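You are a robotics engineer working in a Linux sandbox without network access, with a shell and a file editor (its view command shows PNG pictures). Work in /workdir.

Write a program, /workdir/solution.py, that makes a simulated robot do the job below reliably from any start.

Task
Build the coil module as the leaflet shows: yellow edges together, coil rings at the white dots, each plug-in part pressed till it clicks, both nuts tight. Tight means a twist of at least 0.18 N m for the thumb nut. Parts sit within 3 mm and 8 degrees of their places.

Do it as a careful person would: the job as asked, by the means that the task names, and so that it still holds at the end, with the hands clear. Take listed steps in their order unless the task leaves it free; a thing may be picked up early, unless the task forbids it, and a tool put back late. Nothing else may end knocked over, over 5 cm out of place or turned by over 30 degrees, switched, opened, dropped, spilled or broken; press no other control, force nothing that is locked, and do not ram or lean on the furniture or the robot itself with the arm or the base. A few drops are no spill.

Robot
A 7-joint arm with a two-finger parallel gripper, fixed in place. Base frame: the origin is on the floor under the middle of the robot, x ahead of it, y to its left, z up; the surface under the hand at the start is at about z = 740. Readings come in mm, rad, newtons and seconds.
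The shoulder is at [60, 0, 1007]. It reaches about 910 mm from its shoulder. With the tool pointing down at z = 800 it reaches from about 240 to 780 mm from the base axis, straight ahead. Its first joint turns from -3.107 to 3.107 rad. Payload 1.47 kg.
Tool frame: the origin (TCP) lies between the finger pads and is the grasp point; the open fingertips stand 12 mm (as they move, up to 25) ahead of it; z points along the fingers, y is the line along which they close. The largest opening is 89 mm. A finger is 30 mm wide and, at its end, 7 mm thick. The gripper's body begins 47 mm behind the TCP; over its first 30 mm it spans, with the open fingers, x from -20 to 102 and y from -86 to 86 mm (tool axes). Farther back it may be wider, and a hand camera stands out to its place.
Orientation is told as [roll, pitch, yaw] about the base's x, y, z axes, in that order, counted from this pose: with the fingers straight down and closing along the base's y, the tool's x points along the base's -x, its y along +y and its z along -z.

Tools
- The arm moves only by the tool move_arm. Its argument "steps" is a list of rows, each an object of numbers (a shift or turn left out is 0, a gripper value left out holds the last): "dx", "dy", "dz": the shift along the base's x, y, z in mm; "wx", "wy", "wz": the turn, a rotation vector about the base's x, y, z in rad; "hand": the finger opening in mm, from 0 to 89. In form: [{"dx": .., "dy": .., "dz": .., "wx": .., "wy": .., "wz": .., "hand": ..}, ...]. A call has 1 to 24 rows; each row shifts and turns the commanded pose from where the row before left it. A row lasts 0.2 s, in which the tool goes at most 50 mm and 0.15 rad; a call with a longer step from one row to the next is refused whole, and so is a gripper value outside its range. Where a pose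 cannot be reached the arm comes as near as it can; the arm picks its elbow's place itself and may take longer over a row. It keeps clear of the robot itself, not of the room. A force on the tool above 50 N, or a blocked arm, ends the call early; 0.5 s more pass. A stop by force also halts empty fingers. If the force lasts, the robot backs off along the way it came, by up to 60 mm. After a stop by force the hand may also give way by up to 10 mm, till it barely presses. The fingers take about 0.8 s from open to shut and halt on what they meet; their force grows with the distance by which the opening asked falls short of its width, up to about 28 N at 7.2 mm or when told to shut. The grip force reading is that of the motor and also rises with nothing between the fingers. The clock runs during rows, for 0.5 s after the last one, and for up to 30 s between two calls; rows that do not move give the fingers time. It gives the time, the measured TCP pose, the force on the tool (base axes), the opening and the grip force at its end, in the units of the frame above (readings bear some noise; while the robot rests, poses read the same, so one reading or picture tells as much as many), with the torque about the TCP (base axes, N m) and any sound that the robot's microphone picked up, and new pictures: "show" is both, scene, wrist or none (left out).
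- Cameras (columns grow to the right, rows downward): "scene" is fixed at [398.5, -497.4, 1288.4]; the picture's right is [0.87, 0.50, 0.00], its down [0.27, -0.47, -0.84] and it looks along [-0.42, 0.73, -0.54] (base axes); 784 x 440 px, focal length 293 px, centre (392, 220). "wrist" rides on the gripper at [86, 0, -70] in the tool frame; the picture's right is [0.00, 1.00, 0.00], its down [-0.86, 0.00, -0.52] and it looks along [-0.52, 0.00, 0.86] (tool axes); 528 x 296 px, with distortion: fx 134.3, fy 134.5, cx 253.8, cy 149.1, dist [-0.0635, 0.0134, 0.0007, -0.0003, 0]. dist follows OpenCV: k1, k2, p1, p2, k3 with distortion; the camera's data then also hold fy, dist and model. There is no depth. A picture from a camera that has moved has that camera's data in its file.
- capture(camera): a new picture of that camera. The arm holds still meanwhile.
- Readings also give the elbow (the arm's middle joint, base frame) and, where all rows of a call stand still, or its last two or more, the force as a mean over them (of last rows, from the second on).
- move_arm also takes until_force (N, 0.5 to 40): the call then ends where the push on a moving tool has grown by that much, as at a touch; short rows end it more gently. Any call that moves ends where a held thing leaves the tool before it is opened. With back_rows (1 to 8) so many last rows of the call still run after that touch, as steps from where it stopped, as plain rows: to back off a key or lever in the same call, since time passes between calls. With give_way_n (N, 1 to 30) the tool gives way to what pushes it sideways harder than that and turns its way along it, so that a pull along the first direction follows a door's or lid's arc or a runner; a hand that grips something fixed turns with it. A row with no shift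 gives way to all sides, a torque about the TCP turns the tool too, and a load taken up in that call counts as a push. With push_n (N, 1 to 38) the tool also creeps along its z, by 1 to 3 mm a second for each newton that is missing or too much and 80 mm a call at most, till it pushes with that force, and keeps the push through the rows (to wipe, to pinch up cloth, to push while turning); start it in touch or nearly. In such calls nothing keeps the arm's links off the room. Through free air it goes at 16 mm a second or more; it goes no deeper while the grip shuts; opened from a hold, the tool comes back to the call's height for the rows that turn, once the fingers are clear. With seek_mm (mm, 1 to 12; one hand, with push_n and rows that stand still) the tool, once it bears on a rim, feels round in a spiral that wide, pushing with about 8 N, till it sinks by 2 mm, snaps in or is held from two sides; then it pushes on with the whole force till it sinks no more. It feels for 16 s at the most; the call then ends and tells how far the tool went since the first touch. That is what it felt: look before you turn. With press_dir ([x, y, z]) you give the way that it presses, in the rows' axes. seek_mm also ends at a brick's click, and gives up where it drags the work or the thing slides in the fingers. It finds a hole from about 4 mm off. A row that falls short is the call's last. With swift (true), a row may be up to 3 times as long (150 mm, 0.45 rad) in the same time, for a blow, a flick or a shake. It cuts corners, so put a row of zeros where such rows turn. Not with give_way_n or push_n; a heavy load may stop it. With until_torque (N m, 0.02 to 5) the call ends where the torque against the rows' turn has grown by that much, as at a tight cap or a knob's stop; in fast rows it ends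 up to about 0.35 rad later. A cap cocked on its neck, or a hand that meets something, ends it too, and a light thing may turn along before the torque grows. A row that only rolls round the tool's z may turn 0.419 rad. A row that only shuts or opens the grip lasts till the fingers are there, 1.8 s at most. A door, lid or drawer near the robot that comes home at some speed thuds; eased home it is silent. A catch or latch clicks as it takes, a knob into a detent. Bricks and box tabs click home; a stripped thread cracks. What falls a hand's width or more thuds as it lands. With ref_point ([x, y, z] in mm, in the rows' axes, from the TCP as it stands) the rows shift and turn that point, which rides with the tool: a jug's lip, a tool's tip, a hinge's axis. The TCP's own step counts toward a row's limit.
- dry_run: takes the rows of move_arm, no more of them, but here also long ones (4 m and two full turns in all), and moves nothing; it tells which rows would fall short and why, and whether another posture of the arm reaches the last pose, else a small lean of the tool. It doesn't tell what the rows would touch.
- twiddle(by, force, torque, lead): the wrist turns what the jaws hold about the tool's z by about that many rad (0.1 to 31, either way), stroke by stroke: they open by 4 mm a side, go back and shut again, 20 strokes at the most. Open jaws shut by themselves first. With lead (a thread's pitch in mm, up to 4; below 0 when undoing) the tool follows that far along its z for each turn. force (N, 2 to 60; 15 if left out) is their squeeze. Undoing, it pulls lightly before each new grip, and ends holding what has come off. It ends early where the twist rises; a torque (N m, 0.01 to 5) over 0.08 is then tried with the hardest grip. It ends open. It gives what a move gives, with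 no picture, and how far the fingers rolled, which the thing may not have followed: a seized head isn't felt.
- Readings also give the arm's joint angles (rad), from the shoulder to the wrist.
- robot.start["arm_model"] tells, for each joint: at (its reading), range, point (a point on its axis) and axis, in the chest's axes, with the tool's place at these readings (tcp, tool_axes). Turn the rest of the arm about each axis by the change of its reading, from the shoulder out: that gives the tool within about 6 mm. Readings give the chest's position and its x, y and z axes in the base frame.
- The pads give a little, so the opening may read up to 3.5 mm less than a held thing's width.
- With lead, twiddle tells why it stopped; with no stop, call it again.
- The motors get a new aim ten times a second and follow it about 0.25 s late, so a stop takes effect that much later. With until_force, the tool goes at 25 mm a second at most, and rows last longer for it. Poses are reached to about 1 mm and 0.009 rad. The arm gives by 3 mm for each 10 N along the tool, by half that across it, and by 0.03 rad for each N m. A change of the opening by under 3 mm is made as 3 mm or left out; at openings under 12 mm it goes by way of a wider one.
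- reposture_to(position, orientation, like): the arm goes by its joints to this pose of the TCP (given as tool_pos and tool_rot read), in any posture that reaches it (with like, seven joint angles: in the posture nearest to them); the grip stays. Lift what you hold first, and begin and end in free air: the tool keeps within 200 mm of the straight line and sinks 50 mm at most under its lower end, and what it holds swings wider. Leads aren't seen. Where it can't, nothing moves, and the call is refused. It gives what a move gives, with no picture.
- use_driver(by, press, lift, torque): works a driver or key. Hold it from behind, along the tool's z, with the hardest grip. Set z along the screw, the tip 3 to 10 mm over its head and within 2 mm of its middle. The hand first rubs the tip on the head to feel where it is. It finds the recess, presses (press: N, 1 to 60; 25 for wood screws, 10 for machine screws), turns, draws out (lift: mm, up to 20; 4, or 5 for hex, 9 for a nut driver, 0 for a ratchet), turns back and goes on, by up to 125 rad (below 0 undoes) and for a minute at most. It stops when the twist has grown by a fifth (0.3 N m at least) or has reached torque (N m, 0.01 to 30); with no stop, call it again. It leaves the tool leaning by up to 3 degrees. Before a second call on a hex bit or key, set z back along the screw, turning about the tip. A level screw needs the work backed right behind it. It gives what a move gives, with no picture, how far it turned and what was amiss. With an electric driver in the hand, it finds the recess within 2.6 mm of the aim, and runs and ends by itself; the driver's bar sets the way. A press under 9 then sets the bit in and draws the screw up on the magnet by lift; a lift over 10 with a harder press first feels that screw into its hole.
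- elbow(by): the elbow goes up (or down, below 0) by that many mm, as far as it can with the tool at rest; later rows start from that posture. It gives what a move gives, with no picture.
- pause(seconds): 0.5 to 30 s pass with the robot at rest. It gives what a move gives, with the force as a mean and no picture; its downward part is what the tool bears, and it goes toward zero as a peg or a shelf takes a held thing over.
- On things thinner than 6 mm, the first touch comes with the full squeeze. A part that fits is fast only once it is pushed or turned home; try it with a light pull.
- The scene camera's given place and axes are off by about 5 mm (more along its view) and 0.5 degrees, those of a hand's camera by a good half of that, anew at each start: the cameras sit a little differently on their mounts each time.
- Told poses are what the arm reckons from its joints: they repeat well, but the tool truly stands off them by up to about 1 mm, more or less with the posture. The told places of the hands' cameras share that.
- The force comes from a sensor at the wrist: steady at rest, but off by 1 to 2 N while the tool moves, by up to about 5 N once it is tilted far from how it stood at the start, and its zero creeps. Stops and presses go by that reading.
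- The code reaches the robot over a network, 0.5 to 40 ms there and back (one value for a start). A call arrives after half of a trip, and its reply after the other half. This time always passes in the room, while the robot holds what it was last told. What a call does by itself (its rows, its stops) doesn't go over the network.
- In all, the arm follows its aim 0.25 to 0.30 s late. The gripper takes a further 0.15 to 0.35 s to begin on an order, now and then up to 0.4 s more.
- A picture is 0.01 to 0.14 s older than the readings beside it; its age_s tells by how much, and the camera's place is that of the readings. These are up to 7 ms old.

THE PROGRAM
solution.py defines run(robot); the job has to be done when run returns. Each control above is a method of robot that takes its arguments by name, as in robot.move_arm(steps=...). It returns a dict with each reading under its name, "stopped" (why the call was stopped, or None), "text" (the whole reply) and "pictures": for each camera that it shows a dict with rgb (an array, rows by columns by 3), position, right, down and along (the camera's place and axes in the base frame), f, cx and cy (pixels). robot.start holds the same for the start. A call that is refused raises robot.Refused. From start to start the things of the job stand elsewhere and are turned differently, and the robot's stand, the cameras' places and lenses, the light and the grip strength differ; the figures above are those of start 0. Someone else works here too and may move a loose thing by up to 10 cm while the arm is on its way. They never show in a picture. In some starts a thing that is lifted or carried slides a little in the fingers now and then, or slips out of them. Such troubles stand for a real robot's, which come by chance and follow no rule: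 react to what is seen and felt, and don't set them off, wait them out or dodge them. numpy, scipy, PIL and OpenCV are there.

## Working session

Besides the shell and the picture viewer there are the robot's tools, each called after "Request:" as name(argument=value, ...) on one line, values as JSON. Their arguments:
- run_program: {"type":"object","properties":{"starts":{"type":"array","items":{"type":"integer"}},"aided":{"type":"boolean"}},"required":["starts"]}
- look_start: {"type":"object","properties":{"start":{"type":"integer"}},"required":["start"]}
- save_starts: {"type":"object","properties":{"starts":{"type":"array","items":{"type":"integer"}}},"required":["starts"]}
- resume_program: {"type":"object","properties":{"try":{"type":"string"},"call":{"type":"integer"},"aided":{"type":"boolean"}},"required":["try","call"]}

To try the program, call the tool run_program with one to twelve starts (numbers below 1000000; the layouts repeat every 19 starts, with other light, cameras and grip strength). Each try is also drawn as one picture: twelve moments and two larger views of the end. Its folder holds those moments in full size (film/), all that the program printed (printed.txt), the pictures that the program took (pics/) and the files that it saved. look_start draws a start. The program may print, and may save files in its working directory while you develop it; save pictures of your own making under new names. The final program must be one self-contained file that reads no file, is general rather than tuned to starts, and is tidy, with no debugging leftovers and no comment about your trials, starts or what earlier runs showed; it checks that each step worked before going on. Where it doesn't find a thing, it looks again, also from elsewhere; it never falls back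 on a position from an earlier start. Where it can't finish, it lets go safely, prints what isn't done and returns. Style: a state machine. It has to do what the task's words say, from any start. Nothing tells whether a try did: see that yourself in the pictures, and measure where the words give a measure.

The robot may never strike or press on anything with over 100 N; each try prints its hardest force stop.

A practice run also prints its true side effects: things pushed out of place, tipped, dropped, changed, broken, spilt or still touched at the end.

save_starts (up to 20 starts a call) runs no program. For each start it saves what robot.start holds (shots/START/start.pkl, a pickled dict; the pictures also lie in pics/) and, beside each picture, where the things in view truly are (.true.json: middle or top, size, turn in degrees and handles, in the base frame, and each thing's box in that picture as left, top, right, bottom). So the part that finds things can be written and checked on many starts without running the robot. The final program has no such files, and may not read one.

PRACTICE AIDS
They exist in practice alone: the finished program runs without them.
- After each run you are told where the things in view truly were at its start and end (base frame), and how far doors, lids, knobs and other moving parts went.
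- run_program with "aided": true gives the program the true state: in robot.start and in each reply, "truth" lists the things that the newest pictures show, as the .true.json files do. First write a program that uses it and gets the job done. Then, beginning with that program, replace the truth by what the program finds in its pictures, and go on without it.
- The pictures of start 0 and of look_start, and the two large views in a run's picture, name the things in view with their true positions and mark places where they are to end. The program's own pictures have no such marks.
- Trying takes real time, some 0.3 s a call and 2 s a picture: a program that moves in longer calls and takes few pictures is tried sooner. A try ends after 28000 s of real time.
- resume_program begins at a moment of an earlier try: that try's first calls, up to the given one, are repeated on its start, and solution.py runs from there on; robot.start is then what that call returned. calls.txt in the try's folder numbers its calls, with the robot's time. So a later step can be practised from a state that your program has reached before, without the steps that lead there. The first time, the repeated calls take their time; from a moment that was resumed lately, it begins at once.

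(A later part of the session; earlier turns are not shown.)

```bash
cd /workdir; cat > dev/tr.sh <<'E'
#!/bin/bash
# tr.sh run [from to]
sed -e 's/ was asked; the commanded pose now lies on the row.s line, as far along as the tool got//; s/; the commanded pose is now the measured one//; s/it sank and bears again, or is held from two sides/sank/; s/the tool went since the first touch:/went/; s/until_force/uf/; s/ truth off/ TO/' runs/$1/trace.txt | grep -v "^\[.*\(choose\|plan\|pick\|carry\|verify\)$" | cut -c1-${W:-190} | sed -n "${2:-1},${3:-9999}p"
E
chmod +x dev/tr.sh; W=1200 dev/tr.sh 019_start11 28; echo; dev/tr.sh 019_start0
```

```text
      in_hand [ 0.  -0.   0.5] [-0.  -0.3 -0. ] TO(tool) [-0.2 -0.8  1.3] tilt 0/0
      module by chassis 0.33 [-0.3  1.7  1.8] 0.33
      module by chassis 0.34 [-0.4 -0.2 -1.2] 0.06
[69 t=139 r=176] thread
      70 {'uf': 5} F[ 0.2 -0.1  0.7] gap 14.8 left 2.2 off [0.9 0.1]  #21: touch 
      71 23.0 F[ 0.3 -0.1 -0.1] gap 22.9 left 2.1 off [0.7 0.4]   
      seating 1.0 0.44
[73 t=147 r=185] inspect
    cover 0.62 at [669.6 172.3 767. ] tilt 6 TO [ 0.4  0.7 -0. ]
    FIT cover w60 o72/72 lean 6>0 c0.8 hold [ 0.   0.  25.3]
      86 {'uf': 7} F[0.3 0.1 0.2] gap 72.5   
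      87 0.0 F[ 0.5 -0.1  0.1] gap 60.0   
      in_hand [-0.1  0.  -1. ] [ 0.   0.1 -0. ] TO(tool) [-0.5 -0.   1.8] tilt 1/0
      module by chassis 0.33 [ 0.2 -0.   0.6] -0.18
      module by chassis 0.33 [ 0.6 -0.6 -0.4] -0.02
[95 t=192 r=235] thread
      96 {'uf': 5} F[-0.2  0.1  0. ] gap 60.0 left 2.1 off [0.4 0.6]  #6: touch 
      97 72.0 F[0.  0.  0.1] gap 71.9 left 2.0 off [0.4 0.4]   
      seating 0.0 0.45
[99 t=197 r=244] inspect
    nut 0.82 at [324.8 258.4 757.3] tilt 8 TO [ 75.2 -73.4  -8.3]
    FIT nut w26 o38/38 lean 8>0 c1.4 hold [ 0.  -2.  29.7]
      112 {'uf': 7} F[-0.1 -0.2  0.5] gap 38.0   
      113 0.0 F[-0.1  0.   0.3] gap 26.1   
      in_hand [ 0.1  0.  -0.7] [-0. -2. -0.]
      module by chassis 0.34 [-0.1 -0.   0.6] -0.08
      module by chassis 0.36 [ 0.1  0.1 -0.3] 0.08
[121 t=239 r=304] screw
      122 {'uf': 3} F[ 0.3  0.6 -1.6] gap 25.5 left 7.6 off [-0.3  0.6]  #4: touch 
      123 {'push_n': 6} F[-2.1 -1.6  7.5] gap 25.5 left 7.6 off [-0.3  0.7]   
      124 {'by': 6.3, 'lead': 1.0, 'torque': 0.25} F[-0.1  0.1  0.2] gap 39.7 left 6.5 off [-1.4  1.4]   moment: [0.0, -0.04, -0.02] | fingers rolled: 6.301 | strokes: 3
FULL None ['stopped', 'text', 'time', 'tool_pos', 'tool_rot', 'contact_force', 'mean force', 'moment', 'finger_gap', 'finger_force', 'joint angles', 'elbow', 'chest position', 'chest axes', 'fingers rolled', 'strokes', 'truth', 'pictures'] time: 268.8
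tool_pos: [323.1, 487.9, 875.5]
tool_rot: [0.018, 0.037, 2.204]
contact_force: [-0.1, 0.1, 0.2]
mean force: [-0.15, 0.12, 0.08]
moment: [0.0, -0.04, -0.02]
finger_gap: 39.7
finger_force: 0.0
joint angles: [1.215, 0.398, -0.148, 1.787, 0.038, 0.991, 1.993]
elbow: [123.6, 149.0, 1257.2]
chest position: [0.2, -0.1, 1007.1]
chest axes: [[1.0, 0.0, 0.0], [0.0, 1.0, 0.0], [0.0, 0.0, 1.0]]
fingers rolled: 6.301
strokes: 3
      126 {'by': 12.6, 'lead': 1.0, 'torque': 0.25} F[-0.1  0.3 -0.3] gap 38.3 left 5.5 off [-1.6  1.6]   moment: [-0.04, -0.03, -0.01] | fingers rolled: 12.601 | strokes: 5
FULL None ['stopped', 'text', 'time', 'tool_pos', 'tool_rot', 'contact_force', 'mean force', 'moment', 'finger_gap', 'finger_force', 'joint angles', 'elbow', 'chest position', 'chest axes', 'fingers rolled', 'strokes', 'truth', 'pictures'] 
      128 {'by': 31, 'lead': 1.0, 'torque': 0.25} F[ 0.2  0.  -0.3] gap 38.3 left 2.7 off [0.5 1.9]   moment: [0.01, 0.0, -0.02] | fingers rolled: 16.581 | strokes: 6
FULL None ['stopped', 'text', 'time', 'tool_pos', 'tool_rot', 'contact_force', 'mean force', 'moment', 'finger_gap', 'finger_force', 'joint angles', 'elbow', 'chest position', 'chest axes', 'fingers rolled', 'strokes', 'truth', 'pictures'] 
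      130 {'by': 31, 'lead': 1.0, 'torque': 0.25} F[ 0.3 -0.1 -0.2] gap 38.3 left 2.9 off [-2.2  1.4]  the twist at the wrist rose to the torque asked for moment: [0.03, 0.01, -0.02] | fingers rolled: 2.339 | strokes: 3
FULL 'the twist at the wrist rose to the torque asked for' ['stopped', 'text', 'time', 'tool_pos', 'tool_rot', 'contact_force', 'mean force', 'moment', 'finger_gap', 'finger_force', 'joint angles', 'elbow', 'chest position', 'chest axes', 'fingers rolled', 'strokes', 'truth', 'pictures'] 
      132 38.0 F[ 0.  -0.1 -0.1] gap 38.3 left 3.0 off [-2.2  1.4]   
      seating 3.0 0.67
[134 t=410 r=621] inspect
!! the nut is not where it was
    nut 0.50 at [431.1 265.4 773.2] tilt 41 TO [-31.1 -80.4 -24.2]
[142 t=426 r=639] inspect
    nut 0.83 at [239.6 229.9 747.8] tilt 1 TO [  76.4 -104.9    1.2]
    FIT nut w26 o38/38 lean 1>0 c1.2 hold [ 0.   0.  28.2]
      155 {'uf': 7} F[ 0.7 -0.1  0.2] gap 38.3   
      156 0.0 F[0.7 0.  0.2] gap 25.5   
      in_hand [-0.   0.  -1.3] [ 0.   1.1 -0. ]
      module by chassis 0.29 [-0.5  0.3  0.3] 0.23
      module by chassis 0.26 [-0.3 -0.  -0.1] -0.04
[164 t=460 r=686] screw
      165 {'uf': 3} F[0.3 0.  0.7] gap 25.5 left 8.9 off [ 0.8 -0.2]  #4: touch 
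      166 {'push_n': 6} F[ 0.3 -0.8  6.1] gap 25.5 left 8.8 off [ 0.8 -0.2]   
      167 {'by': 6.3, 'lead': 1.0, 'torque': 0.25} F[ 0.5 -0.2 -0.2] gap 38.3 left 7.4 off [1.1 0.5]   moment: [0.03, 0.04, -0.01] | fingers rolled: 6.301 | strokes: 3
FULL None ['stopped', 'text', 'time', 'tool_pos', 'tool_rot', 'contact_force', 'mean force', 'moment', 'finger_gap', 'finger_force', 'joint angles', 'elbow', 'chest position', 'chest axes', 'fingers rolled', 'strokes', 'truth', 'pictures'] time: 481.4
tool_pos: [505.7, 319.5, 874.1]
tool_rot: [0.004, 0.014, 0.805]
contact_force: [0.5, -0.2, -0.2]
mean force: [0.43, -0.03, -0.15]
moment: [0.03, 0.04, -0.01]
finger_gap: 38.3
finger_force: 0.0
joint angles: [0.997, 0.396, -0.422, 1.834, 0.195, 0.965, 2.827]
elbow: [164.0, 120.0, 1258.8]
chest position: [0.2, -0.1, 1007.1]
chest axes: [[1.0, 0.0, 0.0], [0.0, 1.0, 0.0], [0.0, 0.0, 1.0]]
fingers rolled: 6.301
strokes: 3
      169 {'by': 12.6, 'lead': 1.0, 'torque': 0.25} F[ 0.4  0.2 -0.1] gap 38.3 left 6.0 off [0.7 0.2]   moment: [-0.03, 0.04, -0.02] | fingers rolled: 12.601 | strokes: 5
FULL None ['stopped', 'text', 'time', 'tool_pos', 'tool_rot', 'contact_force', 'mean force', 'moment', 'finger_gap', 'finger_force', 'joint angles', 'elbow', 'chest position', 'chest axes', 'fingers rolled', 'strokes', 'truth', 'pictures'] 
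      171 {'by': 31, 'lead': 1.0, 'torque': 0.25} F[ 0.5  0.7 -0.1] gap 38.3 left 4.8 off [ 0.7 -0.4]   moment: [-0.09, 0.05, -0.02] | fingers rolled: 16.057 | strokes: 6
FULL None ['stopped', 'text', 'time', 'tool_pos', 'tool_rot', 'contact_force', 'mean force', 'moment', 'finger_gap', 'finger_force', 'joint angles', 'elbow', 'chest position', 'chest axes', 'fingers rolled', 'strokes', 'truth', 'pictures'] 
      173 {'by': 31, 'lead': 1.0, 'torque': 0.25} F[0.3 0.5 0. ] gap 38.3 left 4.2 off [1.2 0.4]  the twist at the wrist rose to the torque asked for moment: [-0.06, 0.03, -0.02] | fingers rolled: 2.88 | strokes: 3
FULL 'the twist at the wrist rose to the torque asked for' ['stopped', 'text', 'time', 'tool_pos', 'tool_rot', 'contact_force', 'mean force', 'moment', 'finger_gap', 'finger_force', 'joint angles', 'elbow', 'chest position', 'chest axes', 'fingers rolled', 'strokes', 'truth', 'pictures'] 
      175 38.0 F[0.3 0.5 0.2] gap 38.3 left 4.2 off [1.1 0.4]   
      seating 3.0 0.67
[177 t=623 r=1006] finish
!! The coil module is built.
END ['board', 'sleeve', 'sleeve', 'cover', 'nut', 'nut']

[0 t=0 r=0] inspect
    board 0.68 at [259.7 730.6 773.5] tilt 7 TO [-0.7  0.4 -0.5]
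    FIT board w38 o50/50 lean 12>15 c1.3 hold [ 2.4  0.  29.8]
      13 {'uf': 7} F[ 0.1 -0.3  0. ] gap 49.9   
      14 0.0 F[ 0.7 -1.1  3. ] gap 36.1   
      in_hand [-0.8 -0.   1.1] [ 0.  -1.6 -0. ] TO(tool) [-0.2 -0.1 -0.3] tilt 1/2
[20 t=42 r=59] thread
      21 {'uf': 5} F[ 1.4 -1.6 -2.8] gap 36.1 left 71.0 off [ 1.1 -0.9]  #8: touch 
      22 {'push_n': 8, 'seek_mm': 4} F[ 1.2 -2.6  4.5] gap 36.1 left -0.2 off [-0.3 -2.3]   went [-0.4, -2.7, 0.0]
      23 {'uf': 5} F[ 1.6 -1.6  1.2] gap 36.1 left -0.2 off [-0.5 -2.7]  #2: touch 
      24 50.0 F[ 0.1 -0.5  0. ] gap 49.5 left -0.3 off [-0.6 -2.9]   
      seating 3.0 0.39
[26 t=71 r=98] inspect
    terminal 0.66 at [525.1  19.6 747.1] tilt 90 TO [ 69.9 -12.6   1.9]
    stop terminal w31 o39/43 lean 53>38 c4.4 hold [ 0.  22.9 30.9]
      36 {'position': [511.46293924378364, 31.267964762662146, 787.3554636992769], 'orientation': [-0.029879319867190945, 0.916719617166244, 2.367480277124838], 'like': [0.62477854731376, 0.
      38  F[ 0.3 -0.2 -0.1] gap 41.6  #2: the held thing left the tool 
!! pick: the hand met something
[38 t=107 r=143] recover
      39 41.6 F[ 0.3 -0.2  0. ] gap 41.6   
[40 t=109 r=144] inspect
    terminal 0.65 at [533.4  24.5 747.2] tilt 91 TO [ 61.6 -17.5   1.8]
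    stop terminal w26 o38/38 lean 1>0 c1.5 hold [ 2.  20.4 13. ]
      54 {'uf': 7} F[-0.1 -0.2 -0.1] gap 37.6   
      55 0.0 F[ 0.  -0.1  0. ] gap 26.0   
      in_hand [-0.3  0.  -0.2] [0.  2.1 0. ]
[59 t=165 r=224] set_down
      60 {'uf': 3} F[-0.3 -0.3  0.4] gap 26.0 left 0.6 off [0. 0.]  #5: touch 
      61 38.0 F[ 0.1 -0.1 -0.3] gap 38.1 left 0.5 off [0. 0.]   
[62 t=169 r=228] inspect
    terminal 0.66 at [676.5   4.8 747.9] tilt 90 TO [ 7.5 76.2  1.1]
    stop terminal w31 o43/43 lean 53>38 c3.0 hold [ 0.  22.9 30.9]
      71 {'position': [668.3470750964708, 21.11906824597142, 788.3296902500953], 'orientation': [-0.08784218415513279, 0.921344043846489, 1.8492518971657246], 'like': [0.3021353053291675, 0.
!! pick: the terminal is not as it was seen
[72 t=200 r=268] recover
      73 43.0 F[0.5 1.2 1.4] gap 42.9   
[74 t=202 r=270] inspect
    terminal 0.67 at [663.8  -0.7 748.3] tilt 90 TO [-68.8   7.7   0.7]
    stop terminal w31 o43/43 lean 53>38 c3.0 hold [ 0.  22.2 33.3]
      87 {'uf': 7} F[0.3 0.2 0.2] gap 42.9   
      88 0.0 F[0.3 0.2 0.7] gap 31.2   
      in_hand [-0.5 -0.  -0.3] [-0.  -0.2  0. ]
[94 t=249 r=330] set_down
      95 {'uf': 3} F[-0.4 -0.5  1.4] gap 31.2 left 0.5 off [-0.6 -0.5]  #5: touch 
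      96 43.0 F[0.5 0.2 0.1] gap 42.9 left 0.3 off [ 0.3 -0. ]   
    FIT terminal w14 o26/26 lean 0>0 c0.3 hold [-0.   0.  36.5]
      103 {'uf': 7} F[0.5 0.1 0. ] gap 26.0   
      104 0.0 F[0.5 0.  0.1] gap 14.1   
      in_hand [-0.1  0.   0.1] [-0.   0.6 -0. ]
      module by board 0.44 [-1.3 -1.7  0.6] 0.09
      module by board 0.39 [0.3 0.3 0.2] 0.23
[113 t=276 r=368] plug
      114 {'uf': 4} F[-0.1 -0.5  1.9] gap 14.1 left 7.8 off [0.1 0.4]  #3: touch 
      115 {'push_n': 8} F[-1.9 -2.2  7.5] gap 14.1 left 6.7 off [0.2 0.3]   stops so far: 2, the hardest at 50 N
      116 {'push_n': 14} F[-2.2 -1.9 10.6] gap 14.1 left 4.7 off [0.4 1.3]   stops so far: 2, the hardest at 50 N
      117 {'push_n': 20} F[-3.  -3.2 15.6] gap 14.1 left 0.1 off [0.7 1.4] snap  stops so far: 2, the hardest at 50 N
      118 26.0 F[0.3 0.  0.1] gap 26.0 left 0.3 off [1.1 1.6]   
      seating -2.0 0.10
!! verify: the terminal is not seen in its place
[120 t=284 r=381] recover
      121 26.0 F[ 0.3  0.1 -0.1] gap 26.0   
[122 t=286 r=383] inspect
    terminal 0.42 at [442.1 371.2 774.6] tilt 9 TO [11.9 52.8  1.4]
    FIT terminal w31 o43/43 lean 9>0 c1.0 hold [ 0.   8.  37.6]
      134 {'uf': 7} F[0.5 0.  0.2] gap 42.9   
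      135 0.0 F[0.2 0.1 0.5] gap 31.9   
      in_hand [-0.3  0.  -1.4] [ 0.  -2.1 -0. ]
      module by board 0.13 [0. 0. 0.] 0.00
!! carry: the module is not where it was
HALT
END ['board']
```

```bash
cd /workdir; dev/tr.sh 019_start2 16; echo; dev/tr.sh 019_start3 1 75
```

```text
[38 t=84 r=112] thread
      39 {'uf': 5} F[ 0.1  0.1 -1.9] gap 19.9 left 0.3 off [0.1 0.4]  #22: touch 
      40 32.0 F[ 0.3 -0.4  0.1] gap 31.6 left 0.4 off [0.1 0.3]   
      seating 0.5 0.55
[42 t=92 r=122] inspect
    terminal 0.65 at [529.6 -17.1 746.8] tilt 89 TO [44.4 95.1  9.2]
    stop terminal w31 o43/43 lean 22>68 c3.5 hold [ 0.  24.1 27.5]
      54 {'uf': 7} F[0.3 0.  0.2] gap 42.4   
      55 0.0 F[ 0.2 -0.1  0.2] gap 30.8   
      in_hand [-2.5 -0.   0.9] [-0. -1.  0.]
[62 t=138 r=171] set_down
      63 {'uf': 3} F[-0.1 -0.3  1. ] gap 30.8 left -3.4 off [-0.2 -0.1]  #5: touch 
      64 43.0 F[ 0.4 -0.1  0.6] gap 42.8 left -3.4 off [-0.2 -0.1]   
    FIT terminal w14 o26/26 lean 0>0 c0.3 hold [-0.   0.  36.5]
      72 {'uf': 7} F[ 0.1 -0.1  0.2] gap 25.9   
      73 0.0 F[-0.1 -0.7  0.6] gap 13.9   
      in_hand [-0.1  0.  -1.3] [-0.  -1.1  0. ]
      module by board 0.45 [-0.7  0.2  0.2] -0.18
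      module by board 0.40 [0.6 0.  0.3] 0.07
[82 t=169 r=208] plug
      83 {'uf': 4} F[-0.6 -0.7  1.6] gap 13.9 left 8.9 off [0.3 1.2]  #3: touch 
      84 {'push_n': 8} F[-1.9 -0.8  8. ] gap 13.9 left 8.5 off [0.3 1. ]   
      85 {'push_n': 14} F[-5.  -3.8 15.6] gap 13.9 left 8.4 off [0.3 1.1]   
      86 {'push_n': 20} F[-4.8 -3.6 19.4] gap 13.9 left 8.0 off [1.  1.6]   
      87 {'push_n': 26} F[-4.8 -4.8 20.2] gap 13.9 left 1.7 off [1.3 1.8] snap  
      88 26.0 F[-0.3  0.1  0.2] gap 25.9 left 1.7 off [1.8 1.7]   
      seating -2.5 0.13
!! verify: the terminal is not seen in its place
[90 t=178 r=223] recover
      91 26.0 F[-0.2 -0.2 -0.2] gap 25.9   
[92 t=180 r=224] inspect
    terminal 0.45 at [437.3 390.5 773.6] tilt 8 TO [10.7 54.5  2.4]
    FIT terminal w14 o26/26 lean 8>0 c1.2 hold [ 2.   0.  39.5]
!! pick: the terminal is not as it was seen
[102 t=210 r=259] recover
      103 26.0 F[-0.3 -0.2  0.2] gap 25.9   
[104 t=212 r=261] inspect
    terminal 0.43 at [437.6 390.5 774. ] tilt 9 TO [10.4 54.5  2. ]
    FIT terminal w14 o26/26 lean 9>0 c1.2 hold [ 2.   0.  39.5]
!! pick: the terminal is not as it was seen
[114 t=242 r=299] recover
      115 26.0 F[ 0.1 -0.1  0.3] gap 25.9   
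[116 t=245 r=301] inspect
    terminal 0.45 at [437.5 390.6 773.4] tilt 9 TO [10.5 54.4  2.6]
    FIT terminal w14 o26/26 lean 9>0 c1.2 hold [ 2.   0.  39.5]
!! pick: the terminal is not as it was seen
HALT
END ['board']

[0 t=0 r=0] inspect
    board 0.65 at [211.9 718.1 776. ] tilt 1 TO [ 1.1  0.9 -0. ]
    FIT board w38 o50/50 lean 15>15 c1.1 hold [-2.7  0.  31.2]
      13 {'uf': 7} F[0.5 0.  0. ] gap 49.9   
      14 0.0 F[ 0.3 -1.1  0.7] gap 35.9   
      in_hand [-0.7 -0.   0.7] [-0.  -0.7  0. ] TO(tool) [ 0.3 -0.3 -0.6] tilt 1/1
[23 t=55 r=72] thread
      24 {'uf': 5} F[-0.8  0.3 -2.8] gap 35.9 left -0.1 off [ 0.4 -0. ]  #22: touch 
      25 50.0 F[-0.9  0.2 -0.4] gap 49.5 left 0.1 off [0.4 0.1]   
      seating 0.0 0.46
[27 t=62 r=81] inspect
    sleeve 0.67 at [360.4 305.  788.6] tilt 0 TO [ 0.6  0.  -0.6]
    FIT sleeve w15 o27/27 lean 0>0 c0.0 hold [ 0. -4. 71.]
      39 {'uf': 7} F[ 0.   0.  -0.4] gap 26.5   
      40 0.0 F[-0.2 -0.2 -0.2] gap 14.8   
      in_hand [ 0.2  0.  -0.2] [-0.  0. -0.] TO(tool) [-0.   0.3  0.7] tilt 0/0
      module by chassis 0.27 [-0.1 -0.1  1.1] 0.00
      module by chassis 0.26 [ 0.1  0.3 -0.5] 0.05
[48 t=99 r=126] thread
      49 {'uf': 5} F[ 0.1 -0.3  0.2] gap 14.8 left -0.1 off [0.1 0.7]  #21: touch 
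      50 27.0 F[ 0.3  0.  -0.2] gap 27.3 left -0.1 off [0.1 0.6]   
      seating 6.0 0.42
!! verify: the sleeve is not seen in its place
[52 t=107 r=136] recover
      53 27.3 F[ 0.   0.2 -0.6] gap 26.9   
[54 t=109 r=137] inspect
!! the sleeve is not where it was
    sleeve 1.00 at [356.3 540.  805.7] tilt 0 TO [-0.3  0.  -6.7]
[61 t=127 r=158] inspect
    sleeve 0.67 at [212.8 408.  788.3] tilt 0 TO [ 0.2 -0.  -0.3]
    FIT sleeve w15 o27/27 lean 0>0 c0.0 hold [ 0. -2. 71.]
      75 {'uf': 7} F[-0.4 -0.1 -0.1] gap 26.9   
      76 0.0 F[-0.4  0.1 -0.4] gap 14.8   
      in_hand [ 0.1 -0.  -0. ] [0.  0.3 0. ] TO(tool) [ 0.4 -0.5  0.1] tilt 1/1
      module by chassis 0.31 [-0.6 -0.2  0.3] -0.18
      module by chassis 0.29 [0.2 0.2 0.7] 0.05
[84 t=168 r=205] thread
      85 {'uf': 5} F[ 0.2 -0.2  0.5] gap 14.8 left 74.7 off [0.7 0.4]  #7: touch 
      86 {'push_n': 8, 'seek_mm': 4} F[ 4.7 -5.1  9.1] gap 14.8 left 73.0 off [-1.5 -0.6]   went [-3.2, -0.7, -1.6]
      87 {'uf': 5} F[ 1.3  0.1 -0.6] gap 14.8 left 72.6 off [-0.4 -0.4]  #2: touch 
      88 {'push_n': 8, 'seek_mm': 4} F[2.3 3.4 6.2] gap 14.8 left 70.6 off [-0.4 -1.7]   went [-0.4, -2.9, -1.7]
      89 {'uf': 5} F[ 0.8  0.  -0.1] gap 14.8 left 70.7 off [-0.7 -1.3]  #2: touch 
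      90 {'push_n': 8, 'seek_mm': 4} F[3.  1.8 7.7] gap 14.4 left 69.6 off [-0.9 -1.5]   went [-1.0, -2.1, -1.0]
[90 t=223 r=319] try_again
      in_hand [ 1.2 -0.  -2.3] [0. 3. 0.] TO(tool) [-0.1 -0.1 -3.1] tilt 6/3
      module by chassis 0.29 [-1.2 -0.3 -1.6] 0.40
      module by chassis 0.31 [ 0.  -0.2 -0.3] 0.14
[97 t=230 r=333] thread
      98 {'uf': 5} F[-0.3  0.  -0.1] gap 14.4 left 73.1 off [-0.1 -0.4]  #7: touch 
      99 {'push_n': 8, 'seek_mm': 4} F[0.5 2.3 7.5] gap 14.4 left 71.9 off [ 2.1 -0.1]   went [0.7, -1.3, -0.9]
      100 {'uf': 5} F[-0.1  0.1  0.3] gap 14.4 left 71.9 off [2.2 0.2]  #3: touch 
      101 {'push_n': 8, 'seek_mm': 4} F[2.9 2.4 6.7] gap 14.4 left 70.9 off [ 0.9 -0.1]   went [-2.1, -1.7, -1.2]
      102 {'uf': 5} F[ 0.1  0.4 -0.1] gap 14.4 left 70.9 off [0.9 0.3]  #2: touch 
      103 {'push_n': 8, 'seek_mm': 4} F[  3.7 -11.4  11.6] gap 14.4 left 69.7 off [-0.9 -0.4]   went [-3.0, 0.4, -0.9]
[103 t=285 r=470] try_again
      in_hand [ 0.   0.  -2.2] [-0.   0.2 -0. ] TO(tool) [ 0.1 -0.2 -4.8] tilt 3/1
      module by chassis 0.29 [0.2 0.4 1.3] -0.10
      module by chassis 0.26 [-0.3 -0.2 -1.2] 0.03
[111 t=293 r=487] thread
      112 {'uf': 5} F[-0.2  0.  -0.1] gap 14.4 left 85.6 off [-0.2 -0.4]  #4: touch 
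      113 {'push_n': 8, 'seek_mm': 4} F[-0.9 -0.3  8.7] gap 14.4 left 70.2 off [ 1.5 -0.8]   went [1.1, -1.1, -1.2]
      114 {'uf': 5} F[-0.2 -0.1  0.4] gap 14.4 left 70.2 off [1.6 1.1]  #2: touch 
      115 {'push_n': 8, 'seek_mm': 4} F[1.5 5.6 6.5] gap 14.4 left 69.3 off [ 1.1 -0.5]   went [-1.3, -2.7, -0.8]
      116 {'uf': 5} F[0.  0.2 0.5] gap 14.4 left 69.4 off [ 1.  -0.4]  #2: touch 
      117 {'push_n': 8, 'seek_mm': 4} F[-0.2  0.1  8.4] gap 14.4 left 68.2 off [1.9 0.5]   went [0.2, -0.3, -1.2]
[117 t=349 r=619] try_again
!! try_again: the sleeve does not go in
[118 t=350 r=623] recover
      in_hand [-0.9  0.   1.5] [-0.  -3.7  0. ] TO(tool) [ 0.5 -0.3 -9.7] tilt 1/4
[121 t=355 r=632] set_down
      122 {'uf': 3} F[ 0.2  0.2 -0.3] gap 14.4 left 8.2 off [-0.3  0.8]  #3: touch 
      123 27.0 F[ 0.1  0.3 -0.2] gap 26.5 left 8.2 off [-0.3  0.9]   
[124 t=358 r=636] inspect
    sleeve 0.66 at [212.4 408.3 788.1] tilt 0 TO [ 0.6  0.7 -0.1]
    FIT sleeve w15 o27/27 lean 0>0 c0.0 hold [ 0.  4. 71.]
```

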